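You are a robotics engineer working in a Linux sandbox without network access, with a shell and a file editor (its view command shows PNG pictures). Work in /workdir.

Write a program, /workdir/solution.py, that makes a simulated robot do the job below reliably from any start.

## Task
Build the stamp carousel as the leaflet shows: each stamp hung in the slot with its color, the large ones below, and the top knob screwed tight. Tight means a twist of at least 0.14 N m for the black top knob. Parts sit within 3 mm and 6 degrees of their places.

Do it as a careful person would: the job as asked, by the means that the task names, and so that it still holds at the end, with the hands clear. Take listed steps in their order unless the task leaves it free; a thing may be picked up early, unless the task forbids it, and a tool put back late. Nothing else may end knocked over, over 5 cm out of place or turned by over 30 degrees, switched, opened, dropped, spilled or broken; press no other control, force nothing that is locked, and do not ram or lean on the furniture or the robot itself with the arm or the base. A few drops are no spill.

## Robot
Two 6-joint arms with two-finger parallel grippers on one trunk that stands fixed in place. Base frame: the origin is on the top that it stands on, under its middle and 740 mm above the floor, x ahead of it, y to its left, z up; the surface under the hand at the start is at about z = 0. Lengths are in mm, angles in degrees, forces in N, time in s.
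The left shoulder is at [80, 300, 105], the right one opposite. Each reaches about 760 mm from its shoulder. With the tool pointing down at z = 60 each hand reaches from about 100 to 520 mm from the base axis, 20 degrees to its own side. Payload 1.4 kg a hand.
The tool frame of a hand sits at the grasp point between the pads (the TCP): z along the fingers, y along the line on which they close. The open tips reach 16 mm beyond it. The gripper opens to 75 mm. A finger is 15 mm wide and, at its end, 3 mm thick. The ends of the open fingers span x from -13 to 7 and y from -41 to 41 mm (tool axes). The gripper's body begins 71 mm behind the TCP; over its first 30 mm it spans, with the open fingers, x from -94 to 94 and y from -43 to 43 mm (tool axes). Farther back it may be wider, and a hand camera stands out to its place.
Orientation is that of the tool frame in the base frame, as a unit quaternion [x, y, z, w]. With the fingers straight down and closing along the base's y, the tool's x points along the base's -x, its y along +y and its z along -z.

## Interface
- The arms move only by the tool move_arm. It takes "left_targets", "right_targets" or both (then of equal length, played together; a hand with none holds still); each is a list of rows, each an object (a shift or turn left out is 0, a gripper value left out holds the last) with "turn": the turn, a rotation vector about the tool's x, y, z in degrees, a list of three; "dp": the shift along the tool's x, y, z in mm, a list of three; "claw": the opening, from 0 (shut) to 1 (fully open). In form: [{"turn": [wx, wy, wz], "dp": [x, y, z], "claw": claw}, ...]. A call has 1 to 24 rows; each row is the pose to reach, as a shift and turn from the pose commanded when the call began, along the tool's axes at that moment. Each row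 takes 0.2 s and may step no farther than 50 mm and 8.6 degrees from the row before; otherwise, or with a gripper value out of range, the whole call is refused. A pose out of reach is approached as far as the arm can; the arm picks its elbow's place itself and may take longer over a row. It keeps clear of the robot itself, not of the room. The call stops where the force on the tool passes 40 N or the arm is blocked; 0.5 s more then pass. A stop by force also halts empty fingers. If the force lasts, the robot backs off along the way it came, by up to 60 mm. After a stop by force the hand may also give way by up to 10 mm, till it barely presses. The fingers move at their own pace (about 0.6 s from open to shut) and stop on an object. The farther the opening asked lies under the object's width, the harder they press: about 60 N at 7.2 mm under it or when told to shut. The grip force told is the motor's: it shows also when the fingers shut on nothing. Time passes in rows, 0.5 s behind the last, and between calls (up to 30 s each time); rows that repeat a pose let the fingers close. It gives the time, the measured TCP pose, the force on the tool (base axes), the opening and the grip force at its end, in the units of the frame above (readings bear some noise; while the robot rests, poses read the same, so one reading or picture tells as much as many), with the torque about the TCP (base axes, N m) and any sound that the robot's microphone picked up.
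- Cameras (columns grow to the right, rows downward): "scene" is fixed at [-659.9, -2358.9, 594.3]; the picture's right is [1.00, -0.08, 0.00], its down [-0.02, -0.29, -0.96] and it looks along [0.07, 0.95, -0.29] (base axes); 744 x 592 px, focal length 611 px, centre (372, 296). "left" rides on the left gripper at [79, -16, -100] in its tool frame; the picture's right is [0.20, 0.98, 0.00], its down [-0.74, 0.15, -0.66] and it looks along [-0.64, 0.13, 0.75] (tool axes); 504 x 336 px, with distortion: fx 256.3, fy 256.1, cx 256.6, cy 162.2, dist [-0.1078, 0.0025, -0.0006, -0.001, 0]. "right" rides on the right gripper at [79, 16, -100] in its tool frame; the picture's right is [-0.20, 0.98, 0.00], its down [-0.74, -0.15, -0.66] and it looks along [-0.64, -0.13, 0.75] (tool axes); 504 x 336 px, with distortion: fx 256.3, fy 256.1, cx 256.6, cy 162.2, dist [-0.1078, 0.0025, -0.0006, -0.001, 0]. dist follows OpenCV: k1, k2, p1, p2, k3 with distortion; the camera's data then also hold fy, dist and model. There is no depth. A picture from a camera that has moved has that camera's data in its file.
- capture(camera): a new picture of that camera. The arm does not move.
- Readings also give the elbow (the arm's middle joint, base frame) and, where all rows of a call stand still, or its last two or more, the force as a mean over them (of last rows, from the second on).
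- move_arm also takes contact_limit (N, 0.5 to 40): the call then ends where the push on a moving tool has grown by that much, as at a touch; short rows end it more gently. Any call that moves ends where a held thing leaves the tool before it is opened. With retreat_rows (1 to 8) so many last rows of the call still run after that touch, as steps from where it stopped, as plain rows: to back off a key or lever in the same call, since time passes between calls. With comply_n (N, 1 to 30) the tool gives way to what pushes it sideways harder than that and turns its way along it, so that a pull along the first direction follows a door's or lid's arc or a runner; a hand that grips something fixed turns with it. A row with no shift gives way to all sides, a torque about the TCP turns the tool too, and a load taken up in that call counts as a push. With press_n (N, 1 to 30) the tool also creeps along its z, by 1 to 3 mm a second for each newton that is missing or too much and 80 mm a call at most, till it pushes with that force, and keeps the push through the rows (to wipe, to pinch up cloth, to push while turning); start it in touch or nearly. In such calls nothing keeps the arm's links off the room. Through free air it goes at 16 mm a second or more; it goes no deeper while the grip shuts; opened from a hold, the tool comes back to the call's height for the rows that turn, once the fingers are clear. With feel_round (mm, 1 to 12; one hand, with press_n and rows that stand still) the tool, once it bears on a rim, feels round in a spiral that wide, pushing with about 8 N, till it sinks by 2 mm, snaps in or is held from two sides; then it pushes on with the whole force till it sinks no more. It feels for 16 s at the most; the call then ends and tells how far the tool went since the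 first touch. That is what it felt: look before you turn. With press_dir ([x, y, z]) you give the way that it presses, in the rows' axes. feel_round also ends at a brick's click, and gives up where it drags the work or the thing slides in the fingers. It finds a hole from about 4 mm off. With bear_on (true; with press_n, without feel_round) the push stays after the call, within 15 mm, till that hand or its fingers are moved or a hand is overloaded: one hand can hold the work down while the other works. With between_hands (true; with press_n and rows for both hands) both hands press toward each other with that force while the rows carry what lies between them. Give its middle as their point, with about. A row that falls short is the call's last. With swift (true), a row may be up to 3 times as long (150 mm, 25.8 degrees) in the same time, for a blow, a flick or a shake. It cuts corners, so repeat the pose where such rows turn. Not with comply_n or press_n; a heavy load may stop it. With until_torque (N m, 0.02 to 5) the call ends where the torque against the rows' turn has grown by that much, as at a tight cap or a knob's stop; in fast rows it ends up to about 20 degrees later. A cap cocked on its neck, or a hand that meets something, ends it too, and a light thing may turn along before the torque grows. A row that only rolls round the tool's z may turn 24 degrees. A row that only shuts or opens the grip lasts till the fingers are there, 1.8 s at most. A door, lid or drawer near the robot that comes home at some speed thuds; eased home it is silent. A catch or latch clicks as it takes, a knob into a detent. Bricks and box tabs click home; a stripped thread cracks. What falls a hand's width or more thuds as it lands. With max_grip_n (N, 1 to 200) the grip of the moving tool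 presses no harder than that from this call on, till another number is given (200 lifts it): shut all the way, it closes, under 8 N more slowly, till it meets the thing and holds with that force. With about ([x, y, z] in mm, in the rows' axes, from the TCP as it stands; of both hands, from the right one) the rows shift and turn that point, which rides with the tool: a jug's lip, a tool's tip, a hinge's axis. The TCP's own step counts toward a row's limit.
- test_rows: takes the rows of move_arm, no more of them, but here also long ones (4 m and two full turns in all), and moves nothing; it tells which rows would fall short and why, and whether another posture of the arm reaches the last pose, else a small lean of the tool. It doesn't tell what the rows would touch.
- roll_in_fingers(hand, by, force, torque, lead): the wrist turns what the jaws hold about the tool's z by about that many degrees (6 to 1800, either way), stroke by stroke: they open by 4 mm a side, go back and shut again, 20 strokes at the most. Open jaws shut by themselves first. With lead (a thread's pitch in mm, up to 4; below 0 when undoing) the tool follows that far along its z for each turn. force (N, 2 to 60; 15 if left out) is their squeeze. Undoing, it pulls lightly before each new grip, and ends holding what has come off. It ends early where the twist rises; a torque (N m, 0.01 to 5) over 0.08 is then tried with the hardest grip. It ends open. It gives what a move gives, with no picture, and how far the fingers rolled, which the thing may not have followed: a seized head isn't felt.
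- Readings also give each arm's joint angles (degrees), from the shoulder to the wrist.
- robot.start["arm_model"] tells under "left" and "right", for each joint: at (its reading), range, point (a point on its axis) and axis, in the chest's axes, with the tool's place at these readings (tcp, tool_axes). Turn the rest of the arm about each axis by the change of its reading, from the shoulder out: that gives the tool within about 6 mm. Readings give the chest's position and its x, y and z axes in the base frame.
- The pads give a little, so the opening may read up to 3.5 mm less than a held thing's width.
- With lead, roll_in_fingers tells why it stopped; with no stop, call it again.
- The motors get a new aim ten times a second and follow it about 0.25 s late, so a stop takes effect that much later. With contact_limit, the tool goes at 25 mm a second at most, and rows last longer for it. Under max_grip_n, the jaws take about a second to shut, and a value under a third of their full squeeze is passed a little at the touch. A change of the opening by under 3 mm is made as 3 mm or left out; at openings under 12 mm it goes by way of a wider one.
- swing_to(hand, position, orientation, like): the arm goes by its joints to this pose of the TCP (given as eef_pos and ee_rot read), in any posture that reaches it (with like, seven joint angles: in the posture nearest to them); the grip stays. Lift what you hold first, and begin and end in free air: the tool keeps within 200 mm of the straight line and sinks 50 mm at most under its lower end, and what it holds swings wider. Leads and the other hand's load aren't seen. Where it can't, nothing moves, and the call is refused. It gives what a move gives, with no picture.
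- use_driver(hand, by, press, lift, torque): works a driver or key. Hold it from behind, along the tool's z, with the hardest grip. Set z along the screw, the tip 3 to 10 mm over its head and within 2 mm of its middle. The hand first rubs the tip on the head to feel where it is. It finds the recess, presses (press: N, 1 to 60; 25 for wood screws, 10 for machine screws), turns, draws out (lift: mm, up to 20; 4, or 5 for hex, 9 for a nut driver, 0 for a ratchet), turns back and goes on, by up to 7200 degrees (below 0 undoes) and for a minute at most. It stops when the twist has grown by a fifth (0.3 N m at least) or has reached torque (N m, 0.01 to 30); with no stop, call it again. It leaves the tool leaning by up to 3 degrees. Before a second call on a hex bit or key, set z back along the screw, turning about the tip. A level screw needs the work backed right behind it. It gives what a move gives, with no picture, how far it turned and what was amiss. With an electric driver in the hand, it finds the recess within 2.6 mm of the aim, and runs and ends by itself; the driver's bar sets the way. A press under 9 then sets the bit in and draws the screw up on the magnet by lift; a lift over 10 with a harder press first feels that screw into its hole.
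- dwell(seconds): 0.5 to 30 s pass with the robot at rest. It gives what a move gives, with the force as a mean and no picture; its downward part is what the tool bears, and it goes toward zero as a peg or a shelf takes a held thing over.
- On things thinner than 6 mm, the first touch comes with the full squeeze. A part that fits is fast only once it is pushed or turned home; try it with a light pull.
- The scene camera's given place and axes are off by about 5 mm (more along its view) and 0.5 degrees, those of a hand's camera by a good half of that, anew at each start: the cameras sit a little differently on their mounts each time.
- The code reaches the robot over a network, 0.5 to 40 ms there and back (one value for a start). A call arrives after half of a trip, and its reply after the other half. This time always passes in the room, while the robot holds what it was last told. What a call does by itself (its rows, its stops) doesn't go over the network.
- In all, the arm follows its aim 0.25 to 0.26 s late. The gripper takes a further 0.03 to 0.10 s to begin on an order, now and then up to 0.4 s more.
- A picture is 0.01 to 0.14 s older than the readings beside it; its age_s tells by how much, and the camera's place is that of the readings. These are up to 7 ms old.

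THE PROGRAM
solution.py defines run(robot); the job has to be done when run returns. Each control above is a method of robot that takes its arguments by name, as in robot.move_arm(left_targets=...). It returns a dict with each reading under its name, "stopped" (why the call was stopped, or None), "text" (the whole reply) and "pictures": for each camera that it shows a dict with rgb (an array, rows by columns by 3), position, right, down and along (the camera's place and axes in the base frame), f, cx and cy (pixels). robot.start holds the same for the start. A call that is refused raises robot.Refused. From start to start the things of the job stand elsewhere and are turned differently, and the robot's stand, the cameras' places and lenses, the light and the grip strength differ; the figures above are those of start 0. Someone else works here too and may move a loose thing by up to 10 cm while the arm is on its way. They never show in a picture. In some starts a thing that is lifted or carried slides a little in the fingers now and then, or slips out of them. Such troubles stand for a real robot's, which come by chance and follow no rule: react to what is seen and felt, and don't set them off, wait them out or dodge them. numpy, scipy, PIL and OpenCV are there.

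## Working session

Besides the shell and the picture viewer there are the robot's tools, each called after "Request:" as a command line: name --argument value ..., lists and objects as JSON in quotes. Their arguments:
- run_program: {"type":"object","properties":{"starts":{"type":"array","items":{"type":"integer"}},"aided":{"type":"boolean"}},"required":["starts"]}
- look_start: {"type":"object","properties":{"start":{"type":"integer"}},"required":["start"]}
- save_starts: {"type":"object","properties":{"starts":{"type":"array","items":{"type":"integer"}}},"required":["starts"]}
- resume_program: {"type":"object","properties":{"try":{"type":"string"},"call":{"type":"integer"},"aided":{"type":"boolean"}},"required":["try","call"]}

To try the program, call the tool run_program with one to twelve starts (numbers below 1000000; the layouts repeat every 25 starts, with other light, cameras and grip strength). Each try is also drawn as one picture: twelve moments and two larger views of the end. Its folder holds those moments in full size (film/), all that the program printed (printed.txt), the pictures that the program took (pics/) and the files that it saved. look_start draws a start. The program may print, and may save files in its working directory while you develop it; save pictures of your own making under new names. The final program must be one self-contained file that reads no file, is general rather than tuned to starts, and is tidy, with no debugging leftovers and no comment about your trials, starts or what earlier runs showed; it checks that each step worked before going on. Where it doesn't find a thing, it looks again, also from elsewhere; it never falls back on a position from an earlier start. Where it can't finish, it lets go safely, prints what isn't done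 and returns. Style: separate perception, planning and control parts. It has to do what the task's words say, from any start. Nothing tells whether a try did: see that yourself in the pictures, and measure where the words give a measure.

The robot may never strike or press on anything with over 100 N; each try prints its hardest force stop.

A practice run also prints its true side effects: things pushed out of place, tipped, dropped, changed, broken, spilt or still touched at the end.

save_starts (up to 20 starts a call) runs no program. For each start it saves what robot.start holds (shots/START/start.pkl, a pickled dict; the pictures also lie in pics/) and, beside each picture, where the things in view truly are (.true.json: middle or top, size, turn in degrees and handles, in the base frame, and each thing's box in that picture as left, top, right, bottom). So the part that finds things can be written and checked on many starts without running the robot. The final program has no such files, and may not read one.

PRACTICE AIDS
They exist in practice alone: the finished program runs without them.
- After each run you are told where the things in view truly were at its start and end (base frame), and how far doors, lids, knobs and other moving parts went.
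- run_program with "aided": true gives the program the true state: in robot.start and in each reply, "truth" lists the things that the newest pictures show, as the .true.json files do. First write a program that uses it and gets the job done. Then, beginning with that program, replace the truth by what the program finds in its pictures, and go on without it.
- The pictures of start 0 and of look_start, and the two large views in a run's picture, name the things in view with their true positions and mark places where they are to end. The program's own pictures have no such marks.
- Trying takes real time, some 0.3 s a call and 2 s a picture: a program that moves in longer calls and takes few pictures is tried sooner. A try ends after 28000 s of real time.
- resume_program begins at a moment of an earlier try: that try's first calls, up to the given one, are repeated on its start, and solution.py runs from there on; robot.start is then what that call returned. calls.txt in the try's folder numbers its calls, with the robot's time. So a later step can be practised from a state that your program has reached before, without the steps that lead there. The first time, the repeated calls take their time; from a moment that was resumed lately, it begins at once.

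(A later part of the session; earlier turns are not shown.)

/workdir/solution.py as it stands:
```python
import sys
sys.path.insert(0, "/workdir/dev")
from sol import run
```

```bash
cd /workdir && cat src/l_skills.py
```

```text
# ======================================================================================
# Control: what the hands can do. Each skill checks its result and raises Trouble otherwise.
# ======================================================================================

class Hands:
    """Moving, looking, taking and leaving."""

    def __init__(self, robot):
        self.robot, self.scene = robot, Scene()
        self.arms = {hand: Arm(robot, hand, model) for hand, model in self.scene.map.models.items()}
        self.planner = Planner(self.scene, self.arms)

    def look(self, arm, reply=None):
        picture = (reply or self.robot.capture(camera=arm.hand))["pictures"][arm.hand]
        return View(picture, arm.model, arm.joints, arm.sense, arm.opening)

    def drive(self, arm, joints, end):
        route = self.planner.route(arm, joints) if joint_room(joints) > 0.5 else None
        if route is None:
            raise Trouble("no clear way")
        arm.follow(route, end=end)

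    def park(self, arm):
        if abs(arm.joints - parked(arm.hand)).max() > 6:
            self.drive(arm, parked(arm.hand), "roughly")

    def travel(self, arm, tool, end="rest"):
        """Brings the tool to a pose through free air, with the other arm out of the way."""
        self.park(next(other for other in self.arms.values() if other is not arm))
        self.planner.last = (arm.hand, tool)
        self.drive(arm, arm.model.joints(tool), end)

    def look_closely(self, point, facing=None):
        hand, tool = self.planner.close_look(point, facing)
        arm = self.arms[hand]
        arm.grip(SHUT)
        self.travel(arm, tool, "roughly")
        self.planner.shun()
        return self.look(arm)

    def has_hold(self, arm, part):
        return abs(arm.opening - GRIPS[part.kind].width) < 3.5

    def close_on(self, arm, part, pose):
        """Grips the part that is at this pose."""
        grip = GRIPS[part.kind]
        arm.grip(0, grip.force)
        if not self.has_hold(arm, part):
            arm.grip(grip.narrow_opening)
            raise Trouble(f"the fingers missed the {part}")
        offset = inverse(arm.pose) @ pose
        part.place = Attached(arm, shifted(offset, apply(offset, [grip.height * UP])[0] * [0, -1, 0]))
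        part.fitted, arm.friction.payload = False, grip.weight

    def look_at_held(self, arm, part):
        """A picture in which the part's seat in the fingers has been measured anew."""
        view = self.look(arm)
        if not self.has_hold(arm, part):
            raise Trouble(f"the {part} left the fingers")
        self.scene.measure_held(view, part)
        return view

    def release(self, arm, opening):
        self.scene.settle(self.scene.held_by(arm))
        arm.friction.payload = 0.0
        arm.grip(opening)

    def notice_loss(self, arm):
        """Tells whether the arm has just lost what it held."""
        part = self.scene.held_by(arm)
        if part and not self.has_hold(arm, part):
            self.release(arm, GRIPS[part.kind].narrow_opening)
            return True
        return False

    @contextmanager
    def way_out(self, arm, *poses):
        """Leaves a narrow place through these poses if something goes wrong in it."""
        try:
            yield
        except Trouble:
            if self.notice_loss(arm):
                poses = [shifted(arm.pose, max(poses[-1][2, 3] - arm.pose[2, 3], 15) * UP)]
            arm.slide(*poses, end="roughly")
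            raise

    def look_down_way(self, arm, tool, way):
        """Looks at the table under the tool's pose from as high on the way up as shows it."""
        slant, rise = WAYS[way][:2]
        poses = lifted(tool, slant, np.linspace(rise, min(rise, 27), 4))
        sights = apply(inverse(poses @ arm.model.mount), [tool[:3, 3] * [1, 1, 0]])[:, 0]
        arm.slide(poses[np.argmax(np.r_[-sights[:-1, 1] < 0.56 * sights[:-1, 2], True])], speed=20)
        return self.look(arm)

    def confirm(self, view, part):
        """The pose of a resting part in this picture; if it is not there, it is sought in it."""
        self.scene.review(view, skip=part)
        pose = self.scene.measure(view, part)
        if pose is None:
            part.lost = not self.scene.refind([view], part, 125, 0.66)
            raise Trouble(f"the {part} is not where it was")
        return standing(*pose[:3, 3], yaw_of(pose))

    def take(self, step):
        arm, part = self.arms[step.hand], step.part
        slant, rise = WAYS[step.way][:2]
        arm.grip(GRIPS[part.kind].opening)
        self.travel(arm, lifted(step.pose @ step.grasp, slant, rise), "roughly")
        pose = self.confirm(self.look_down_way(arm, step.pose @ step.grasp, step.way), part)
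        if abs(wrap(yaw_of(pose) - yaw_of(step.pose))) > 25:
            raise Trouble(f"the {part} faces another way")
        tool = pose @ step.grasp
        with self.way_out(arm, lifted(tool, slant, rise)):
            arm.slide(lifted(tool, slant, min(rise, 20)), tool)
            if gap(arm.pose, tool)[0] > 2:
                arm.slide(tool)
            if gap(arm.pose, tool)[0] > 4.5:
                raise Trouble(f"the fingers did not get round the {part}")
            self.close_on(arm, part, pose)
            arm.slide(lifted(tool, slant, rise), speed=16, end="roughly")
        self.look_at_held(arm, part)

    def leave(self, step):
        arm, part = self.arms[step.hand], step.part
        slant, rise = WAYS[step.way][:2]
        self.travel(arm, lifted(step.pose @ step.grasp, slant, rise), "roughly")
        self.scene.review(self.look_at_held(arm, part))
        if self.scene.is_taken(step.pose[:3, 3], room=part.shape.radius + 4):
            raise Trouble("the place is not free")
        tool = min((step.pose @ turn @ inverse(part.place.offset) for turn in standing(0, 0, 0, [0, 180])),
                   key=lambda tool: gap(tool, arm.pose)[1])
        with self.way_out(arm, lifted(tool, slant, rise)):
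            arm.slide(lifted(tool, slant, rise), lifted(tool, slant, 8), speed=16, end="roughly")
            arm.slide(shifted(tool, -2 * UP), speed=4, end="touch")
            if part.pose[2, 3] > 3:
                raise Trouble(f"the {part} did not come down to the table")
            self.release(arm, GRIPS[part.kind].opening)
            self.confirm(self.look_down_way(arm, tool, step.way), part)
        arm.slide(lifted(tool, slant, rise), speed=20, end="roughly")


class Fitter(Hands):
    """Putting parts on the post, hanging stamps and screwing the knob."""

    def __init__(self, robot):
        super().__init__(robot)
        self.post_shifts = {hand: np.zeros(2) for hand in SIDES}

    def feel_for_post(self, arm, part, tool_at):
        """Taps the part on the post's tip, each time where the post is likeliest, until it slips on."""
        spots = self.scene.pose[:2, 3] + self.post_shifts[arm.hand] + table_grid((-8, 8.1), (-8, 8.1), 0.5)[..., :2]
        odds = (1 + np.sum((spots - spots.mean((0, 1))) ** 2, -1) / 5) ** -1.5
        for attempt in range(16):
            spot = spots[least(-cv2.GaussianBlur(odds, (0, 0), 2))]
            arm.slide(tool_at(spot, POST_TOP + 8), tool_at(spot, POST_TOP + 3), speed=5)
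            tried = part.pose[:2, 3]
            arm.slide(tool_at(spot, POST_TOP - 9), speed=2.5, end="push")
            if part.pose[2, 3] < POST_TOP - (1.2 if part.kind == "knob" else 3.5) and self.is_caught(arm, part):
                self.post_shifts[arm.hand] = part.pose[:2, 3] - self.scene.pose[:2, 3]
                return part.pose[:2, 3]
            odds *= 1 - 0.85 * np.exp(-(np.linalg.norm(spots - tried, axis=-1) / 1.6) ** 4)
            arm.slide(tool_at(spot, POST_TOP + 8), speed=5, end="touch")
            self.look_at_held(arm, part)
        raise Trouble(f"the {part} did not go on the post")

    def is_caught(self, arm, part):
        """Whether the post keeps the part from being moved sideways."""
        middle, reached = arm.pose, []
        for shift in (6, -6):
            arm.slide(middle @ standing(0, shift), speed=4, end="push")
            reached.append(part.pose[:3, 3])
        arm.slide(shifted(middle, np.mean(reached, 0) - (middle @ part.place.offset)[:3, 3]), speed=4, end="touch")
        return np.linalg.norm(reached[0] - reached[1]) < 6

    def thread(self, step):
        arm, part, yaw, lowest = self.arms[step.hand], step.part, yaw_of(step.pose), step.pose[2, 3]

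        def tool_at(spot, height):
            return standing(*spot, height, yaw) @ inverse(part.place.offset)

        self.travel(arm, tool_at(self.scene.pose[:2, 3], POST_HOVER))
        self.look_at_held(arm, part)
        above = arm.pose
        with self.way_out(arm, above):
            post = self.feel_for_post(arm, part, tool_at)
            if part.kind == "knob":
                self.screw(arm, part, post, part.pose[2, 3], -55, 5)
                above = shifted(arm.pose, 25 * UP)
            else:
                for height in np.linspace(POST_TOP - 9, lowest - 1, int((POST_TOP - lowest) / 45) + 2)[1:]:
                    arm.slide(tool_at(post, height), speed=7, end="touch")
                    post = (post + part.pose[:2, 3]) / 2
                self.look_at_held(arm, part)
                if part.pose[2, 3] > min(lowest + 15, POST_TOP - 8):
                    raise Trouble(f"the {part} sticks on the post")
            self.release(arm, GRIPS[part.kind].opening)
            if part.kind not in WHEELS:
                part.fitted = self.scene.measure_threaded(self.look(arm), part)
        arm.slide(above, speed=20, end="roughly")

    def inspect(self, part):
        """Looks whether a part that was let go on the post sits at its place."""
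        for attempt in range(3):
            view = self.look_closely(part.centre)
            part.fitted = (self.scene.measure_wheel if part.kind in WHEELS else self.scene.measure_threaded)(view, part)
            if part.fitted:
                return
        part.lost = True
        raise Trouble(f"the {part} is not on the post")

    def slot_tool(self, stamp, out, up):
        """The tool's pose at which the held stamp is that far out of its slot and above its seat."""
        return self.scene.seat_of(stamp, out, up) @ inverse(stamp.place.offset)

    def look_at_slot(self, arm, stamp):
        """The twist from its seat to the held stamp: x runs along the rim, y toward the post."""
        view = self.look_at_held(arm, stamp)
        if not self.scene.measure_wheel(view, self.scene.wheel_for(stamp)):
            raise Trouble("the wheel is not to be seen")
        return to_twist(inverse(self.scene.seat_of(stamp)) @ stamp.pose)

    def hang(self, step):
        arm, stamp = self.arms[step.hand], step.part
        play = neck_play(self.scene.wheel_for(stamp).kind)
        self.travel(arm, self.slot_tool(stamp, *SLOT_HOVER), "roughly")
        with self.way_out(arm, arm.pose):
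            arm.slide(self.slot_tool(stamp, SLOT_MOUTH, play), speed=16)
            for attempt in range(3):
                miss = self.look_at_slot(arm, stamp)
                if abs(miss[0]) > 25 or abs(miss[5]) > 30:
                    raise Trouble(f"the slot of the {stamp} is elsewhere")
                if abs(miss[0]) < 4:
                    break
                arm.slide(self.slot_tool(stamp, SLOT_MOUTH, play))
        with self.way_out(arm, self.slot_tool(stamp, SLOT_MOUTH, play), self.slot_tool(stamp, *SLOT_HOVER)):
            arm.slide(self.slot_tool(stamp, SLOT_MOUTH - 8, play), self.slot_tool(stamp, 0, play), speed=5, end="touch")
        self.seat(arm, stamp)

    def seat(self, arm, stamp):
        """Sets a stamp that is held in its slot down at the slot's end, and looks how it hangs."""
        wheel = self.scene.wheel_for(stamp)
        play = neck_play(wheel.kind)
        with self.way_out(arm, *(self.slot_tool(stamp, *where) for where in ((0, play), (SLOT_MOUTH, play), SLOT_HOVER))):
            miss = self.look_at_slot(arm, stamp)
            if abs(miss[0]) > 5 or abs(miss[1]) > 9:
                raise Trouble(f"the {stamp} is not in its slot")
            arm.slide(self.slot_tool(stamp, -2, 4), self.slot_tool(stamp, -2, -0.5), speed=3, end="touch")
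        self.release(arm, GRIPS[stamp.kind].narrow_opening)
        arm.slide(shifted(arm.pose, 28 * UP), end="roughly")
        self.check_hung(self.look(arm), stamp)

    def check_hung(self, view, stamp):
        miss = self.scene.measure_wheel(view, self.scene.wheel_for(stamp)) and self.scene.measure_hung(view, stamp)
        stamp.fitted = bool(miss) and miss <= 1 + 0.2 * stamp.reseated
        return bool(miss)

    def turn(self, step):
        """Takes hold of a hanging stamp, leads the wheel round by it, and seats it again."""
        arm, stamp, wheel = self.arms[step.hand], step.part, self.scene.wheel_for(step.part)
        arm.grip(GRIPS[stamp.kind].narrow_opening)
        self.travel(arm, shifted(stamp.pose @ step.grasp, 28 * UP))
        if not self.check_hung(self.look(arm), stamp):
            stamp.lost = not any(self.check_hung(self.look_closely(stamp.centre), stamp) for attempt in range(2))
            raise Trouble(f"the {stamp} was not to be seen in its slot")
        if stamp.fitted and not step.angle:
            return
        stamp.reseated += not step.angle
        tool = stamp.pose @ step.grasp
        with self.way_out(arm, shifted(tool, 28 * UP)):
            arm.slide(shifted(tool, 20 * UP), tool)
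            self.close_on(arm, stamp, stamp.pose)
        turns = standing(0, 0, 0, np.linspace(0, step.angle, int(abs(step.angle) / 5) + 1))
        start, before = inverse(self.scene.pose) @ self.slot_tool(stamp, 0, 5), stamp.pose
        try:
            arm.slide(*self.scene.pose @ turns @ start, speed=10, end="touch")
        finally:
            turned_by = np.diff(heading(np.array([before, stamp.pose])[:, :3, 3] - self.scene.pose[:3, 3]))[0]
            wheel.place.offset = standing(0, 0, 0, turned_by) @ wheel.place.offset
        self.seat(arm, stamp)

    def screw(self, arm, knob, axis, height, angle, pace):
        """Turns the held knob about the post, pace degrees a row; tells the angle made and if it resisted."""
        start, before = inverse(knob.place.offset), yaw_of(knob.pose)
        angles = np.linspace(0, angle, int(abs(angle) / pace) + 2)[1:]
        poses = standing(*axis, height - 1 + PITCH * angles / 360, before + angles) @ start
        try:
            arm.push_through(arm.joints_along(poses), until_torque=0.17)
            resisted = False
        except Stopped:
            resisted = True
        return wrap(yaw_of(knob.pose) - before), resisted

    def twist_harder(self, arm, knob, idle):
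        """Leans on the knob in small steps; tells the torque beyond that of turning it freely."""
        start, torque = knob.pose, 0.0
        for angle in np.arange(1.5, 16, 1.5):
            arm.push_through(arm.joints_along((start @ standing(0, 0, 0, -angle) @ inverse(knob.place.offset))[None]))
            torque = max(torque, arm.torque - idle)
            if torque > 0.25:
                break
        return torque

    def tighten(self, knob):
        """Screws the knob down stroke by stroke until it resists with more than the torque asked for."""
        step, grip = self.planner.stroke(knob), GRIPS["knob"]
        if step.cost == np.inf:
            raise Trouble("no hand can turn the knob")
        arm, idle = self.arms[step.hand], []
        arm.grip(grip.narrow_opening)
        self.travel(arm, shifted(standing(*knob.pose[:3, 3]) @ step.grasp, 28 * UP), "roughly")
        arm.slide(standing(*knob.pose[:3, 3]) @ step.grasp)
        while not knob.tight and len(idle) < 70:
            with self.way_out(arm, shifted(arm.pose, 28 * UP)):
                if not self.scene.measure_threaded(self.look(arm), knob):
                    knob.fitted = False
                    raise Trouble("the knob is not to be seen")
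                pose = standing(*knob.pose[:3, 3])
                arm.slide(pose @ step.grasp)
                self.close_on(arm, knob, pose)
                try:
                    pace = 7 if pose[2, 3] > SEATS["knob"] + 3 else 3
                    angle, resisted = self.screw(arm, knob, pose[:2, 3], pose[2, 3], step.angle, pace)
                    if resisted and self.has_hold(arm, knob):
                        torque = self.twist_harder(arm, knob, np.median(idle or [0.14]))
                        knob.tight = torque > 0.19 and pose[2, 3] < SEATS["knob"] + 3
                    idle.append(arm.torque if not resisted else np.median(idle or [0.14]))
                    arm.relax()
                finally:
                    self.release(arm, grip.narrow_opening)
                    knob.fitted = True
            if not knob.tight:
                arm.slide(*pose @ standing(0, 0, 0, np.linspace(angle, 0, 12)) @ step.grasp, speed=38)
        arm.slide(shifted(arm.pose, 28 * UP), end="roughly")
```

```bash
cd /workdir && cat src/m_job.py dev/tail.py mk.sh dev/lib.py
```

```text
# ======================================================================================
# The job
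# ======================================================================================

class Unfinished(Exception):
    """The job cannot go on."""


class Job(Fitter):
    LOOSE_KINDS = [kind for kind in SHAPES if kind not in WHEELS and kind != "foot"]

    def __init__(self, robot):
        super().__init__(robot)
        self.lenses = {hand: self.look(arm, robot.start) for hand, arm in self.arms.items()}

    @property
    def stretch(self):
        """The range of y in which the kit may lie."""
        return self.scene.pose[1, 3] + np.array([-450, 560]) if self.scene.one("foot") else (-700, 1100)

    def raise_hands(self):
        for arm in self.arms.values():
            arm.synchronize()
            place = arm.pose[:3, 3]
            arm.slide(tool_pose([*place[:2], 265], heading(place - arm.model.base[:3, 3]), 33), speed=25, end="roughly")

    def look_round(self, views):
        """Adds pictures of the whole table from above, and finds the wheels and the foot on the way."""
        points = table_grid((20, 545), (-700, 1100), 26).reshape(-1, 3) + 20 * UP
        reach = {hand: np.linalg.norm(points - arm_base(hand)[:3, 3], axis=1) for hand in SIDES}
        needs = {hand: np.where(points[:, 1] * side > -60, 2.5, 1.0) * (reach[hand] > 70) * (reach[hand] < 740)
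                 for hand, side in SIDES.items()}
        for hand in list(SIDES) * 3:
            arm, need, (low, high) = self.arms[hand], needs[hand], self.stretch
            need *= (points[:, 1] > low) & (points[:, 1] < high)
            wheels = [wheel.centre for wheel in self.scene.parts if wheel.kind in WHEELS and wheel.resting]
            if hand not in self.planner.hands:
                need += sum(4.0 * (np.linalg.norm(points - wheel, axis=1) < 90) for wheel in wheels)
            space, new = self.planner.space(hand, floor=POST_TOP + 7), []
            chosen, needs[hand] = choose_lookouts(space, self.lenses[hand], points, need, 6)
            for joints in chosen:
                with suppress(Trouble):
                    if arm.opening > 2 * SHUT:
                        arm.grip(SHUT)
                    self.travel(arm, arm.model.tool(joints), "roughly")
                    new.append(self.look(arm))
            views += new
            self.scene.find_wheels(new)
            self.scene.discover(views, ["foot"], self.stretch, 0.66)

    def find_missing(self, views):
        """Finds the parts in these pictures, with a close look wherever one may be."""
        visited = []
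        for attempt in range(9):
            leads = self.scene.discover(views, self.LOOSE_KINDS, self.stretch, 0.7)
            leads = [lead for lead in leads if all(np.linalg.norm(lead - old) > 45 for old in visited)]
            if not self.scene.missing() or not leads:
                break
            visited.append(leads[0])
            for side in range(2):
                with suppress(Trouble):
                    views.append(self.look_closely(leads[0] + 30 * UP))
                    self.scene.review(views[-1])
        self.scene.discover(views, self.LOOSE_KINDS, self.stretch, 0.58)

    def survey(self):
        views = list(self.lenses.values())
        self.scene.find_wheels(views)
        self.raise_hands()
        for attempt in range(2):
            self.look_round(views)
            if self.scene.one("foot"):
                self.find_missing(views)
            if not self.scene.missing():
                break
        if not all(self.scene.one(kind) for kind in ("foot", *WHEELS)):
            raise Unfinished("the foot and both wheels were not all found")
        self.scene.read_colors(views)

    def read_label(self, stamp):
        stamp.inspected += 1
        view = self.look_closely(stamp.pose[:3, 3] + 12 * UP, stamp.pose[:3, 1])
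        if not self.scene.refind([view], stamp, 20, 0.66):
            self.confirm(view, stamp)
        self.scene.review(view, skip=stamp)

    def search(self, part):
        """Looks for a lost part around the place where it was last known."""
        centre, views = part.pose[:3, 3] * [1, 1, 0] + 20 * UP, []
        for shift in [np.zeros(3)] * 2 + list(circle(110, count=5)):
            with suppress(Trouble):
                views.append(self.look_closely(centre + shift))
                self.scene.review(views[-1])
                if self.scene.refind(views[-2:], part, 130 + np.linalg.norm(shift), 0.66):
                    return
        self.look_round(views)
        if not self.scene.refind(views, part, 500, 0.66):
            part.abandoned = True
            raise Trouble(f"the {part} was not found")

    def advance(self, parts, plan):
        """Does the next thing that one of these parts needs; plan chooses among those on the table."""
        if not any(self.scene.held_by(arm) for arm in self.arms.values()):
            for part in parts:
                if part.lost:
                    return self.search(part)
                if not part.resting and part.kind in STAMPS:
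                    return self.perform(self.planner.reseat(part))
                if not part.resting:
                    return self.inspect(part)
                if part.kind in STAMPS and part.label < 0.6 and part.inspected < 3:
                    return self.read_label(part)
        return self.perform(plan(parts))

    def perform(self, step):
        if step.cost == np.inf:
            raise Unfinished("no hand can do the next step")
        {"take": self.take, "table": self.leave, "post": self.thread, "slot": self.hang, "turn": self.turn}[step.action](step)

    def persist(self, pending, act, patience):
        """Acts on the parts that pending lists until there are none, and tries again after trouble."""
        troubles = 0
        for attempt in range(5 * patience):
            parts = [part for part in pending() if not part.abandoned]
            if not parts or troubles > patience:
                return
            try:
                act(parts)
            except Trouble as trouble:
                print(f"Trying again: {trouble}.")
                troubles += 1
                self.planner.shun()
                for arm in self.arms.values():
                    self.notice_loss(arm)

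    def make_room(self):
        """Moves what stands too near the post, before the large wheel comes over it."""
        def pending():
            return [part for part in self.scene.parts if not part.fitted and part.kind != "large wheel"
                    and (not part.resting or self.planner.in_the_way(part))]

        self.persist(pending, lambda parts: self.advance(parts[:1], self.planner.clear_away), 8)

    def fit(self, kind, plan):
        def pending():
            return [part for part in self.scene.all_of(kind) if not part.fitted]

        self.persist(pending, lambda parts: self.advance(parts, plan), 6 + 2 * COUNTS[kind])
        if pending() or kind in self.scene.missing():
            raise Unfinished(f"a {kind} could not be fitted")

    def build(self):
        self.survey()
        for kind in SEATS:
            if kind == "large wheel":
                self.make_room()
            self.fit(kind, self.planner.thread)
            if kind in CARRIES:
                self.fit(CARRIES[kind], self.planner.hang)
        knob = self.scene.one("knob")
        self.persist(lambda: [knob] * (not knob.tight),
                     lambda parts: self.tighten(knob) if knob.fitted else self.advance(parts, self.planner.thread), 6)

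    def finish(self):
        """Puts down what is still held, clears the hands, and tells what is not done."""
        for arm in self.arms.values():
            self.persist(lambda: [part for part in [self.scene.held_by(arm)] if part],
                         lambda parts: self.leave(self.planner.clear_away(parts)), 3)
        for arm in self.arms.values():
            with suppress(Trouble):
                self.park(arm)
        undone = [f"{part} not fitted" for part in self.scene.parts if not part.fitted]
        undone += [f"{kind} not found" for kind in self.scene.missing()]
        undone += ["knob not tight"] * (not any(part.tight for part in self.scene.parts))
        print("Not done: " + ", ".join(undone) + "." if undone else "The carousel is built and its knob is tight.")


def run(robot):
    job = Job(robot)
    try:
        job.build()
    except (Unfinished, Trouble) as reason:
        print(f"Stopping: {reason}.")
    job.finish()


# ---- development tail ----
import pickle as _pk, time as _tm, os as _os, sys as _sys
np.set_printoptions(precision=1, suppress=True, linewidth=170)
class _Rec:
    def __init__(s, robot): s._r = robot; s.start = robot.start; s.Refused = robot.Refused; s.n = 0; s.pics = 0; s.clock = 0; s.truth = {}
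    def __getattr__(s, n):
        if n.startswith('__'): raise AttributeError(n)
        def f(**k):
            r = getattr(s._r, n)(**k); s.n += 1; s.pics += n == 'capture'; s.clock = r.get('clock', s.clock)
            for t in r.get('truth') or []: s.truth[t['name']] = t
            if r.get('stopped'): _log('   STOP', r['stopped'][:150])
            snd = {x: r[x] for x in r if 'sound' in x or 'heard' in x}
            if snd: _log('   SOUND', snd)
            return r
        return f
    def __getstate__(s): return {}
_R = None; _F = open('trace.txt', 'w')
def _log(*a): print(f'[{_R.n} p{_R.pics} {_R.clock:.0f}s]', *a, file=_F, flush=True)
def _wrap(cls, name, pre=None, post=None):
    f = getattr(cls, name)
    def g(s, *a, **k):
        if pre: pre(s, *a, **k)
        r = f(s, *a, **k)
        if post: post(r, s, *a, **k)
        return r
    setattr(cls, name, g)
def _tilt(g): return np.arctan2(-g[2, 0], -g[2, 2]) / RAD
def _state(job):
    lenses, job.lenses = job.lenses, {h: copy.copy(v) for h, v in job.lenses.items()}
    for v in job.lenses.values(): v.rgb = v.light = None
    _os.makedirs('st', exist_ok=True); _pk.dump(job, open(f'st/{_R.n}.pkl', 'wb')); job.lenses = lenses
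_wrap(Job, 'advance', lambda s, *a: _state(s)); _wrap(Job, 'tighten', lambda s, *a: _state(s))
_wrap(Job, 'perform', lambda s, st: _log(st.action.upper(), st.hand, st.part, f'cost {st.cost:.1f}', '' if st.grasp is None else f'tilt {_tilt(st.grasp):.0f} way {st.way} ang {st.angle}', '' if st.pose is None else st.pose[:3, 3]))
_wrap(Job, 'look_round', None, lambda r, s, v: _log('round', len(v), s.planner.hands, [(str(p), p.pose[:2, 3]) for p in s.scene.parts]))
_wrap(Job, 'look_closely', lambda s, p, f=None: _log('  close look', p))
_wrap(Job, 'survey', None, lambda r, s: _log('SURVEY', *[f'{p}{p.pose[:2, 3].round()}{yaw_of(p.pose):.0f}/{p.label:.1f}' for p in s.scene.parts], s.scene.missing()))
for _n in ('read_label', 'search', 'inspect'): _wrap(Job, _n, lambda s, p, _n=_n: _log(_n.upper(), p))
_wrap(Job, 'close_on', None, lambda r, s, a, p, pose: _log('  width', a.opening))
_wrap(Job, 'look_at_slot', None, lambda r, s, a, p: _log('  slot', r))
_wrap(Job, 'is_caught', lambda s, a, p: _log('  tapped in', p.pose[:3, 3] - s.scene.pose[:3, 3]), lambda r, s, a, p: _log('  caught', r, p.pose[:3, 3] - s.scene.pose[:3, 3]))
_wrap(Job, 'screw', None, lambda r, s, a, k, *x: _log('  screw', r, k.pose[:3, 3] - s.scene.pose[:3, 3], a.torque))
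_wrap(Job, 'twist_harder', None, lambda r, s, a, k, idle: _log('  twist', r, idle))
_wrap(Job, 'release', lambda s, a, o: _log('  release at', s.scene.held_by(a).pose[:3, 3] - s.scene.pose[:3, 3]))
_wrap(Planner, 'shun', lambda s: _sys.exc_info()[1] and _log('  TROUBLE', _sys.exc_info()[1]))
_fits = []
_fs = fit_shape
def fit_shape(*a, **k):
    r = _fs(*a, **k); _fits.append(r); del _fits[:-20]; return r
def _best(): return f'sup {max((f.support for f in _fits), default=0):.2f} n {_fits[-1].samples if _fits else 0} x{len(_fits)}'
def _held(s, v, p): _fits.clear(); s._o = p.place.offset
_wrap(Scene, 'measure_held', _held, lambda r, s, v, p: _log('  held', r, _best(), to_twist(inverse(s._o) @ p.place.offset), f'label {p.label:.1f}'))
_wrap(Scene, 'measure', lambda *a: _fits.clear(), lambda r, s, v, p: _log('  seen', _best(), r is not None and to_twist(inverse(p.pose) @ r), f'label {p.label:.1f}'))
_wrap(Scene, 'measure_wheel', _held, lambda r, s, v, p: _log('  wheel', r, _best(), p.place.offset[:3, 3], f'yaw {yaw_of(p.pose):.1f} lean {lean_of(p.pose):.1f}'))
_wrap(Scene, 'measure_hung', lambda *a: _fits.clear(), lambda r, s, v, p: _log('  hung', r and round(r, 2), _best(), to_twist(inverse(s.seat_of(p)) @ p.pose)))
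_wrap(Scene, 'measure_threaded', lambda *a: _fits.clear(), lambda r, s, v, p: _log('  threaded', r, _best(), p.place.offset[:3, 3]))
_wrap(Scene, 'refind', lambda s, v, p, *a: setattr(s, '_p', p.pose), lambda r, s, v, p, *a: _log('  refind', p, a, r, (p.pose - s._p)[:2, 3], f'{wrap(yaw_of(p.pose) - yaw_of(s._p)):.0f} label {p.label:.1f}'))
_wrap(Scene, 'discover', None, lambda r, s, v, kinds, st, least: len(kinds) > 1 and _log('  discover', len(v), least, s.missing(), [x[:2].round() for x in r[:3]]))
_run = run
def run(robot):
    global _R
    _R = _Rec(robot); t0 = _tm.time()
    try:
        if RESUME:
            job = _pk.load(open(RESUME, 'rb')); job.robot = _R; _R.n = int(_os.path.basename(RESUME)[:-4])
            for a in job.arms.values(): a.robot = _R
            job.survey = lambda: None
            try: job.build()
            except (Unfinished, Trouble) as reason: print(f"Stopping: {reason}.")
            del job.survey; job.finish()
        else: _run(_R)
    finally: print(f'calls {_R.n} pics {_R.pics} clock {_R.clock:.0f} real {_tm.time() - t0:.0f} cpu {_tm.process_time():.0f}')
#!/bin/bash
# mk.sh final | dev [resume.pkl]
cd /workdir
if [ "$1" = final ]; then cat src/[a-y]_*.py > solution.py; exit; fi
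cat src/[a-y]_*.py dev/tail.py > dev/sol.py
echo "RESUME = ${2:+'$2'}${2:+ or }None" >> dev/sol.py

printf 'import sys\nsys.path.insert(0, "/workdir/dev")\nfrom sol import run\n' > solution.py
import glob,pickle,os,sys
import numpy as np
np.set_printoptions(precision=2,suppress=True,linewidth=170)
for _f in sorted(glob.glob('/workdir/src/[a-y]_*.py')): exec(compile(open(_f).read(),_f,'exec'))
from mont import mont
def draw(view,items,box=None,s=4,flip=True):
    im=np.clip((view.rgb[...,::-1]/255)**.8*255,0,255).astype(np.uint8)
    if box is None: x0,y0,w,h=0,0,504,336
    else: x0,y0,w,h=[int(b) for b in box]
    im=cv2.warpAffine(im,np.array([[s,0,-x0*s],[0,s,-y0*s]],float),(int(w*s),int(h*s)),flags=cv2.INTER_CUBIC)
    for shape,pose,col in items:
        for p in outline(view,shape,pose).pixels:
            cv2.circle(im,tuple(np.rint((p-[x0,y0])*s*16).astype(int)),16 if s>2 else 6,col,-1,cv2.LINE_AA,4)
    return cv2.rotate(im,cv2.ROTATE_180) if flip else im
def around(view,shape,pose,size=330,pad=10):
    p=np.concatenate([view.project(apply(pose,s.points)) for s in shape.solids+shape.marks]); c=(p.min(0)+p.max(0))/2; w=int((p.max(0)-p.min(0)).max()+2*pad)
    return cv2.resize(draw(view,[(shape,pose,(255,255,0))],(c[0]-w/2,c[1]-w/2,w,w),size/w),(size,size))
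def load(start,run='018'):
    D,T=pickle.load(open(f'/workdir/runs/{run}_start{start}/survey.pkl','rb')); M=Map()
    V=[View(d['picture'],M.models[d['hand']],d['joints'],d['sense'],d['opening']) for d in D]
    return M,V,T
def sheet(ims,cols,name='/tmp/a.png'):
    ims=list(ims)
    while len(ims)%cols: ims.append(np.zeros_like(ims[0]))
    cv2.imwrite(name,np.vstack([np.hstack(ims[i:i+cols]) for i in range(0,len(ims),cols)]))
```

```bash
cd /workdir/runs/022_start6 && ls; sed 's/  */ /g' trace.txt | cut -c1-170 | sed -n 230,441p
```

```text
calls.txt
film
film.png
pics
printed.txt
solution.py
st
trace.txt
[412 p118 856s] held True sup 0.83 n 84 x6 [-1.7 0.8 -1.6 -0.9 -1. 0.3] label 0.0
[412 p118 856s] POST left short sleeve cost 0.0 tilt 38 way 0 ang 0.0 [ 0. 0. 113.]
[415 p119 863s] held True sup 0.88 n 89 x1 [ 0.9 -0.2 -3.1 -0.5 -0.2 0.5] label 0.0
[419 p120 871s] held True sup 0.87 n 89 x1 [-1.1 0.5 0.4 1.5 1.9 0.3] label 0.0
[423 p121 880s] held True sup 0.90 n 89 x1 [-0.1 0.1 0. 0.3 -0. 0.3] label 0.0
[427 p122 888s] held True sup 0.88 n 89 x1 [-0.1 0. 0. -0.2 0.3 -0.1] label 0.0
[431 p123 895s] held True sup 0.90 n 89 x1 [ 0. -0. 0. 0.1 0.2 -1.3] label 0.0
[435 p124 903s] held True sup 0.89 n 89 x1 [ 1.4 -0.5 -0.4 -1.1 -3.1 0.7] label 0.0
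[439 p125 912s] held True sup 0.88 n 89 x1 [ 0. -0.1 0. -0.4 -0.2 0.5] label 0.0
[443 p126 921s] held True sup 0.85 n 89 x1 [-1.2 0.5 0.4 1.3 2.5 -0. ] label 0.0
[447 p127 930s] held True sup 0.91 n 89 x1 [-0.2 0.1 0. 0.4 0.6 0. ] label 0.0
[451 p128 938s] held True sup 0.90 n 88 x1 [-0.1 0.1 0. -0.1 0.2 -1.4] label 0.0
[455 p129 946s] held True sup 0.85 n 89 x1 [ 0.1 -0.1 -0. 0.2 -0.5 0.2] label 0.0
[459 p130 954s] held True sup 0.87 n 89 x1 [-0. 0. 0. 0.1 0.1 0.2] label 0.0
[463 p131 962s] held True sup 0.90 n 89 x1 [-0. 0. -0. 0.1 0.3 -0.6] label 0.0
[467 p132 970s] held True sup 0.89 n 90 x1 [-0.1 0. 0. -0.3 0.1 -1. ] label 0.0
[471 p133 979s] held True sup 0.89 n 89 x1 [ 0.1 0. -0. 0.1 -0.3 1. ] label 0.0
[475 p134 987s] held True sup 0.89 n 89 x1 [-0.1 -0.1 0. -0.1 -0.1 0.4] label 0.0
[477 p134 992s] tapped in [ -0.6 -0.7 204.2]
[480 p134 996s] caught True [ -0.4 -0.4 206.1]
[484 p135 1006s] held True sup 0.86 n 74 x2 [-2.6 1.2 -0.3 4.1 8.9 -0.1] label 0.0
[484 p135 1006s] release at [ -2.3 1.5 111.9]
[486 p136 1007s] threaded True sup 0.85 n 144 x1 [ -0.6 -0.1 112.3]
[487 p136 1009s] TAKE right small wheel cost 0.4 tilt 33 way 0 ang 0.0 [ 449.2 -305.1 0. ]
[492 p137 1019s] seen sup 0.97 n 217 x1 [-0.2 0.2 0.5 0.1 0.1 0.1] label 0.0
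[494 p137 1024s] width 23.0
[496 p138 1025s] held True sup 0.99 n 225 x1 [ 0.1 0.2 0.2 0. 0.1 -0. ] label 0.0
[496 p138 1025s] POST right small wheel cost 0.0 tilt 33 way 0 ang 0.0 [ 0. 0. 158.]
[499 p139 1032s] held True sup 0.96 n 225 x1 [-0. 0. 0. -0. 0. -0.] label 0.0
[501 p139 1037s] tapped in [ -0.2 -0.6 199.4]
[504 p139 1042s] caught True [ -0.6 0. 199.4]
[507 p140 1047s] held True sup 0.93 n 225 x1 [-0.1 -0. 0. 0. 0. -0. ] label 0.0
[507 p140 1047s] release at [ -0.4 0.1 158.2]
[509 p140 1050s] INSPECT small wheel
[509 p140 1050s] close look [337.9 -17.8 162. ]
[512 p141 1052s] wheel True sup 0.95 n 255 x1 [ -0.4 0.5 157.9] yaw 40.1 lean 0.1
[512 p141 1052s] TAKE right small orange stamp cost 0.3 tilt 33 way 0 ang 0.0 [488. -59.2 0. ]
[516 p142 1060s] seen sup 0.85 n 150 x1 [-1.4 -0.6 -0.3 -0.2 -0. -5.3] label 5.9
[519 p142 1067s] width 17.8
[521 p143 1069s] held True sup 0.85 n 122 x4 [ 0.6 1.4 0.7 1.5 0.4 -0.5] label 6.0
[521 p143 1069s] SLOT right small orange stamp cost 0.4 tilt 33 way 0 ang 0.0 
[524 p144 1076s] held True sup 0.81 n 119 x1 [ 0.6 -0.1 0.2 -0.1 -0.1 -1.1] label 6.0
[524 p144 1076s] wheel True sup 0.93 n 200 x1 [ 0.1 -0.3 158.1] yaw 39.8 lean 0.2
[524 p144 1076s] slot [ 1.9 -38.4 6. -0.1 -0.4 -0.8]
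[526 p145 1080s] held False sup 0.40 n 107 x6 [0. 0. 0. 0. 0. 0.] label 6.0
[526 p145 1080s] wheel True sup 0.92 n 219 x1 [ -0.1 -0.2 158.3] yaw 39.8 lean 0.2
[526 p145 1080s] slot [-0.2 -0.8 6. 0. -0.1 0.1]
[527 p145 1083s] release at [ -8.4 50.1 124.7]
[530 p146 1085s] wheel True sup 0.93 n 208 x1 [ 0.3 -0.7 157.9] yaw 39.5 lean 0.2
[530 p146 1085s] hung 0.17 sup 0.78 n 67 x1 [-0.7 0.5 0.4 0.1 -0.5 -0.7]
[530 p146 1085s] TAKE left small black stamp cost 0.7 tilt 33 way 0 ang 0.0 [ 225.1 -170.1 0. ]
[535 p147 1099s] refind small red stamp (125, 0.7) False [0. 0.] 0 label 1.5
[535 p147 1099s] seen sup 0.86 n 145 x1 [-0.7 0.4 -2.5 0.1 0.5 -3.2] label 1.7
[538 p147 1106s] width 18.0
[540 p148 1108s] held True sup 0.92 n 125 x1 [-0.2 -0.7 -0.1 -0.7 0.6 -1.1] label 1.7
[540 p148 1108s] SLOT left small black stamp cost 0.0 tilt 32 way 0 ang 0.0 
[544 p149 1117s] held True sup 0.87 n 128 x1 [-0. -0.4 -0.2 -0.6 -0.4 2.6] label 1.7
[544 p149 1117s] wheel True sup 0.94 n 187 x1 [ 0.5 0.3 155.8] yaw 39.7 lean 0.3
[544 p149 1117s] slot [ -1.2 -36.7 9. -0.8 -0.4 2.4]
[546 p150 1121s] held False sup 0.31 n 107 x6 [0. 0. 0. 0. 0. 0.] label 1.7
[546 p150 1121s] wheel True sup 0.86 n 183 x1 [ -0. -0.1 155.9] yaw 40.1 lean 0.3
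[546 p150 1121s] slot [-0.4 0.4 7.1 0.2 -0. -0.5]
[547 p150 1124s] release at [ 38.9 32.3 122.4]
[550 p151 1126s] wheel True sup 0.91 n 184 x1 [ 0.3 -0.3 158.1] yaw 40.2 lean 0.5
[550 p151 1126s] hung 0.04 sup 0.73 n 67 x1 [-0. 0.3 -0. 0. 0.1 0.2]
[550 p151 1126s] TAKE left small yellow stamp cost 0.8 tilt 40 way 0 ang 0.0 [152.1 9.9 0. ]
[554 p152 1134s] refind small red stamp (125, 0.7) False [0. 0.] 0 label 1.5
[554 p152 1134s] seen sup 0.78 n 168 x1 [-1.2 -2. 0.4 -0.1 0.1 0.6] label 18.8
[556 p152 1139s] width 17.5
[558 p153 1141s] held True sup 0.74 n 113 x6 [ 1.3 1. 0.7 -1.4 -1.4 -1.3] label 22.1
[558 p153 1141s] SLOT left small yellow stamp cost 0.4 tilt 39 way 0 ang 0.0 
[562 p154 1152s] held False sup 0.40 n 128 x6 [0. 0. 0. 0. 0. 0.] label 22.1
[562 p154 1152s] wheel False sup 0.45 n 94 x8 [ 0.3 -0.3 158.1] yaw 40.2 lean 0.5
[563 p154 1155s] TROUBLE the wheel is not to be seen
[563 p154 1155s] SLOT left small yellow stamp cost 1.9 tilt 39 way 0 ang 0.0 
[566 p155 1160s] held True sup 0.53 n 125 x6 [ -4.5 -16.6 1.1 -17.1 4. -6.1] label 18.8
[566 p155 1160s] wheel True sup 0.69 n 94 x8 [ 1. 1.2 155.8] yaw -19.8 lean 0.3
[566 p155 1160s] slot [ 86.8 -6.7 11.4 -17.9 -5. 53.3]
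[567 p155 1164s] TROUBLE the slot of the small yellow stamp is elsewhere
[567 p155 1164s] TABLE left small yellow stamp cost 4.6 tilt 22 way 0 ang 0.0 [230. 137.3 0. ]
[569 p156 1170s] held True sup 0.75 n 91 x6 [ 2. 16.3 3.8 18.1 -3. 6.7] label 22.1
[569 p156 1170s] refind small red stamp (125, 0.7) False [0. 0.] 0 label 1.5
[571 p156 1176s] release at [-107.7 153.3 1. ]
[574 p157 1179s] seen sup 0.85 n 148 x1 [-0.5 -0.9 -0.7 -0.4 0.4 0. ] label 25.5
[575 p157 1181s] TAKE left small blue stamp cost 0.1 tilt 33 way 0 ang 0.0 [161.1 -52.2 0. ]
[579 p158 1187s] refind small red stamp (125, 0.7) False [0. 0.] 0 label 1.5
[579 p158 1187s] seen sup 0.83 n 150 x1 [ 2.1 -0.3 -0.6 0.1 -0.3 1.5] label 4.9
[581 p158 1192s] width 17.8
[583 p159 1194s] held True sup 0.82 n 123 x1 [-0.1 0.7 0.8 0.5 -0.7 -3.7] label 4.9
[583 p159 1194s] SLOT left small blue stamp cost 0.0 tilt 32 way 0 ang 0.0 
[586 p160 1199s] held True sup 0.75 n 99 x6 [-0.1 0.4 -0. 0.7 -0. 7.2] label 4.9
[586 p160 1199s] wheel True sup 0.92 n 180 x1 [ -0.2 -0.2 156.3] yaw 40.2 lean 0.3
[586 p160 1199s] slot [-75.3 8.7 7.6 0.7 -0.4 -52.7]
[587 p160 1201s] TROUBLE the slot of the small blue stamp is elsewhere
[587 p160 1201s] TABLE left small blue stamp cost 4.8 tilt 33 way 0 ang 0.0 [305. 167.2 0. ]
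[589 p161 1208s] held True sup 0.83 n 127 x1 [-0.1 0.2 0.2 0.3 -0.4 -2.5] label 4.9
[591 p161 1212s] release at [-30.9 185.9 0.4]
[594 p162 1216s] seen sup 0.86 n 149 x1 [ 0.8 0.3 -1. 0.5 -0.3 -0.3] label 4.9
[595 p162 1217s] TAKE right small yellow stamp cost 0.6 tilt 33 way 0 ang 0.0 [230.1 135.4 0. ]
[600 p163 1229s] seen sup 0.85 n 148 x1 [ 2.4 -1.7 0.3 -0.2 0.1 1. ] label 25.8
[603 p163 1236s] width 17.8
[605 p164 1238s] held True sup 0.77 n 100 x6 [ 0.1 0.9 0.3 0.8 -0.2 2.2] label 26.5
[605 p164 1238s] SLOT right small yellow stamp cost 0.1 tilt 33 way 0 ang 0.0 
[608 p165 1246s] held True sup 0.82 n 116 x4 [-0.2 -0.5 -0.2 -0.4 0.3 -3.5] label 26.5
[608 p165 1246s] wheel True sup 0.97 n 144 x1 [ -0.4 -0.8 158.6] yaw 40.2 lean 0.3
[608 p165 1246s] slot [ 0.5 -37.9 4.7 -0.6 0.5 -3.7]
[610 p166 1249s] held True sup 0.48 n 106 x6 [ 8.3 -2.9 -0.3 -3.2 -7.9 -2.4] label 26.3
[610 p166 1249s] wheel True sup 0.93 n 188 x1 [ -0.7 -0.5 158.4] yaw 40.2 lean 0.3
[610 p166 1249s] slot [ 8.5 -3.1 6.7 -3.3 -8.1 -2.2]
[611 p166 1253s] TROUBLE the small yellow stamp is not in its slot
[611 p166 1253s] TABLE right small yellow stamp cost 4.9 tilt 25 way 0 ang 0.0 [ 440. -252.7 0. ]
[613 p167 1256s] held True sup 0.58 n 84 x6 [-3.4 -0.1 0.8 -1.5 1.7 -1.6] label 26.4
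[615 p167 1261s] release at [ 101.8 -231.9 1.1]
[618 p168 1265s] seen sup 0.78 n 129 x1 [-4.3 2.3 -1.2 -0.5 -0.4 4.6] label 26.5
[619 p168 1266s] TAKE right small blue stamp cost 0.3 tilt 33 way 0 ang 0.0 [307.8 167.5 0. ]
[624 p169 1277s] seen sup 0.75 n 151 x1 [ 0.2 0.3 -1. 0.4 -0.3 8.3] label 8.7
[627 p169 1284s] width 17.8
[629 p170 1286s] held True sup 0.81 n 106 x6 [ 0.2 -0.6 -0.1 -1.6 0.4 -8.4] label 12.1
[629 p170 1286s] SLOT right small blue stamp cost 0.3 tilt 34 way 0 ang 0.0 
[632 p171 1294s] held True sup 0.87 n 124 x1 [-0.3 -0.3 0.7 3.6 -1.5 -4.6] label 15.5
[632 p171 1294s] wheel True sup 0.98 n 106 x1 [ -0.5 0.1 158.8] yaw 40.4 lean 0.1
[632 p171 1294s] slot [ -1.2 -38.2 8.1 3.1 -1.4 -4.7]
[634 p172 1299s] held True sup 0.79 n 110 x6 [ 0.1 0.2 -0.2 -0. -0.4 -0.9] label 18.9
[634 p172 1299s] wheel True sup 0.95 n 128 x1 [ -0.2 -0.5 158.7] yaw 40.5 lean 0.3
[634 p172 1299s] slot [ 0.3 0.4 6.2 -0. -0.6 -1. ]
[635 p172 1302s] release at [ 9. -50.6 123. ]
[638 p173 1304s] wheel True sup 0.93 n 173 x1 [ 1.4 -0.9 157.9] yaw 42.4 lean 0.1
[638 p173 1304s] hung 0.57 sup 0.89 n 130 x1 [ 0.1 0.7 -0. 0.2 -0.3 -2.3]
[638 p173 1304s] TAKE right small yellow stamp cost 0.3 tilt 33 way 0 ang 0.0 [ 434.1 -252.1 0. ]
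[642 p174 1312s] seen sup 0.84 n 154 x1 [-1.2 -0.9 0.1 0.1 0. -0.5] label 29.8
[644 p174 1318s] width 17.5
[646 p175 1319s] held True sup 0.89 n 128 x1 [-0.3 0.7 0.7 -0. 0.2 -0.9] label 33.2
[646 p175 1319s] SLOT right small yellow stamp cost 0.1 tilt 33 way 0 ang 0.0 
[649 p176 1325s] held True sup 0.63 n 109 x6 [ 0.4 -0.7 -0.3 -0.6 -0.3 1.3] label 29.8
[649 p176 1325s] wheel True sup 0.73 n 74 x1 [ 0.4 -0.1 158. ] yaw 42.5 lean 0.1
[649 p176 1325s] slot [ -0.9 -39.1 7.2 -0.7 -0.1 1.1]
[651 p177 1329s] held False sup 0.42 n 113 x6 [0. 0. 0. 0. 0. 0.] label 29.8
[651 p177 1329s] wheel True sup 0.85 n 119 x1 [ 0.4 0.5 158. ] yaw 42.6 lean 0.1
[651 p177 1329s] slot [-0.7 -0.3 6.8 -0. 0.4 0. ]
[652 p177 1332s] release at [ 49.3 -14.5 124.1]
[655 p178 1334s] wheel True sup 0.77 n 94 x1 [ 1. -0.4 157.7] yaw 42.9 lean 0.2
[655 p178 1334s] hung 0.16 sup 0.60 n 55 x1 [ 0.2 -0.1 0. 0.1 0. -0.6]
[655 p178 1334s] TURN right small yellow stamp cost 4.2 tilt 40 way 0 ang 120 
[658 p179 1339s] wheel True sup 0.91 n 100 x1 [ 0.7 0. 158.3] yaw 43.0 lean 0.0
[658 p179 1339s] hung 0.43 sup 0.72 n 40 x1 [-0.2 -0.8 0. 0. 0.2 -0.2]
[660 p179 1344s] width 18.0
[664 p180 1358s] held True sup 0.48 n 118 x6 [-0.3 1. 0.1 0.7 1.9 -1.7] label 26.5
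[664 p180 1358s] wheel True sup 0.97 n 115 x1 [ -0.6 0.3 158.3] yaw 160.6 lean 0.1
[664 p180 1358s] slot [ 0.3 -1.3 5. 0.3 2. 0.8]
[665 p180 1361s] release at [-10.6 51. 123.4]
[668 p181 1364s] wheel True sup 0.95 n 101 x1 [ 0.3 -0.6 157.3] yaw 160.3 lean 0.2
[668 p181 1364s] hung 0.93 sup 0.58 n 33 x1 [-0.2 -1.7 0.1 0.1 -0. -0.2]
[668 p181 1364s] TAKE right small red stamp cost 2.3 tilt 40 way 0 ang 0.0 [ 279.3 -114.6 0. ]
[672 p182 1372s] seen sup 0.41 n 167 x1 False label 1.5
[672 p182 1372s] refind small red stamp (125, 0.66) False [0. 0.] 0 label 1.5
[672 p182 1372s] TROUBLE the small red stamp is not where it was
[672 p182 1372s] SEARCH small red stamp
[672 p182 1372s] close look [ 279.3 -114.6 20. ]
[675 p183 1376s] refind small red stamp (np.float64(130.0), 0.66) False [0. 0.] 0 label 1.5
[675 p183 1376s] close look [ 279.3 -114.6 20. ]
[678 p184 1379s] refind small red stamp (np.float64(130.0), 0.66) False [0. 0.] 0 label 1.5
[678 p184 1379s] close look [ 389.3 -114.6 20. ]
[681 p185 1383s] refind small red stamp (np.float64(240.0), 0.66) False [0. 0.] 0 label 1.5
[681 p185 1383s] close look [313.3 -10. 20. ]
[684 p186 1388s] refind small red stamp (np.float64(240.0), 0.66) False [0. 0.] 0 label 1.5
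[684 p186 1388s] close look [190.3 -50. 20. ]
[688 p187 1396s] refind small red stamp (np.float64(240.0), 0.66) False [0. 0.] 0 label 1.5
[688 p187 1396s] close look [ 190.3 -179.3 20. ]
[691 p188 1400s] refind small red stamp (np.float64(240.0), 0.66) False [0. 0.] 0 label 1.5
[691 p188 1400s] close look [ 313.3 -219.2 20. ]
[694 p189 1403s] refind small red stamp (np.float64(240.0), 0.66) False [0. 0.] 0 label 1.5
[744 p210 1506s] round 28 ['left', 'right'] [('large wheel', array([336.6, -19. ])), ('small wheel', array([338. , -18.3])), ('foot', array([337.7, -17.7])), ('long sleev
[744 p210 1506s] refind small red stamp (500, 0.66) False [0. 0.] 0 label 1.5
[744 p210 1506s] TROUBLE the small red stamp was not found
[744 p210 1506s] TAKE right small green stamp cost 7.7 tilt 0 way 2 ang 0.0 [ 135.1 -302.1 0. ]
[748 p211 1523s] seen sup 0.87 n 84 x1 [-0.9 -0.1 -0.1 0.2 0.7 5.4] label 10.6
[751 p211 1529s] TROUBLE row 9 (row 9: the arm would meet the robot's body; short by 4.0 mm and 0.0 degrees)
[751 p211 1529s] TAKE right small green stamp cost 8.1 tilt -30 way 4 ang 0.0 [ 135.1 -302. 0. ]
[755 p212 1536s] seen sup 0.97 n 67 x1 [ 0.3 -0.1 -0.2 0.1 -0. -0.1] label 10.6
[757 p212 1542s] width 18.0
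[759 p213 1543s] held True sup 0.90 n 39 x1 [-0. 1.1 1.2 1.6 -0.2 1.5] label 10.6
[759 p213 1543s] SLOT right small green stamp cost 3.1 tilt -30 way 0 ang 0.0 
[763 p214 1556s] held True sup 0.82 n 38 x1 [ 0.8 -2. 0.5 -2.4 -0.7 -2.9] label 10.6
[763 p214 1556s] wheel True sup 0.91 n 133 x1 [ -0.5 -0.5 158.2] yaw 160.2 lean 0.2
[763 p214 1556s] slot [ 2.3 -39.4 6. -2.4 -1. -3. ]
[765 p215 1560s] held True sup 0.77 n 25 x6 [-7.9 1.6 0.3 1.9 8.9 -2. ] label 10.6
[765 p215 1560s] wheel True sup 0.92 n 123 x1 [ -0. -0.4 158.1] yaw 160.0 lean 0.2
[765 p215 1560s] slot [-8.8 1.8 6.2 2.1 9.3 -2.1]
[766 p215 1562s] TROUBLE the small green stamp is not in its slot
[766 p215 1562s] TABLE right small green stamp cost 5.3 tilt -37 way 0 ang 0.0 [ 320. -222.7 0. ]
[768 p216 1566s] held True sup 0.81 n 31 x1 [ 0.3 -1.1 0.9 -0.9 -0.6 -1.2] label 10.6
[770 p216 1571s] release at [ -16.4 -204.7 1.6]
[773 p217 1575s] seen sup 0.36 n 50 x1 False label 10.6
[773 p217 1575s] refind small green stamp (125, 0.66) True [ 6.7 -2.3] 17 label 0.0
[774 p217 1576s] TROUBLE the small green stamp is not where it was
[774 p217 1576s] READ_LABEL small green stamp
[774 p217 1576s] close look [ 328. -224.6 12. ]
[777 p218 1583s] refind small green stamp (20, 0.66) True [-0.3 0.3] -47 label 2.6
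[777 p218 1583s] TAKE right small green stamp cost 0.3 tilt 25 way 0 ang 0.0 [ 327.9 -224.4 0. ]
[781 p219 1590s] seen sup 0.67 n 133 x1 [ 0.9 0.5 -0.7 0.1 -0.1 0.9] label 2.9
[783 p219 1595s] width 17.8
[785 p220 1597s] held True sup 0.62 n 101 x6 [-0.2 1.7 0.7 1.9 -0.2 26.3] label 3.5
[785 p220 1597s] SLOT right small green stamp cost 1.5 tilt 24 way 0 ang 0.0 
[788 p221 1602s] held True sup 0.87 n 112 x1 [-0.5 -1.3 0.4 -1.3 0. 8. ] label 3.9
[788 p221 1602s] wheel True sup 0.94 n 149 x1 [ -0.7 -0.8 158.1] yaw 159.9 lean 0.0
[788 p221 1602s] slot [ 0.4 -37.4 8.3 -1.1 0. 8.4]
[790 p222 1607s] held True sup 0.50 n 95 x6 [ 3.5 -0.1 -0.4 -0.5 -3.1 -1.6] label 4.5
[790 p222 1607s] wheel True sup 0.93 n 120 x1 [ 0.1 -0.5 158.5] yaw 160.1 lean 0.0
[790 p222 1607s] slot [ 3.3 -0.1 5.4 -0.4 -3.1 -1.8]
[791 p222 1611s] release at [ 9.4 -49.3 122.5]
[794 p223 1613s] wheel True sup 0.90 n 160 x1 [ 0.3 -0.9 158. ] yaw 160.6 lean 0.1
[794 p223 1613s] hung 0.87 sup 0.77 n 71 x1 [ 0.6 -1.6 -0.1 0.8 -0.2 -1.3]
```

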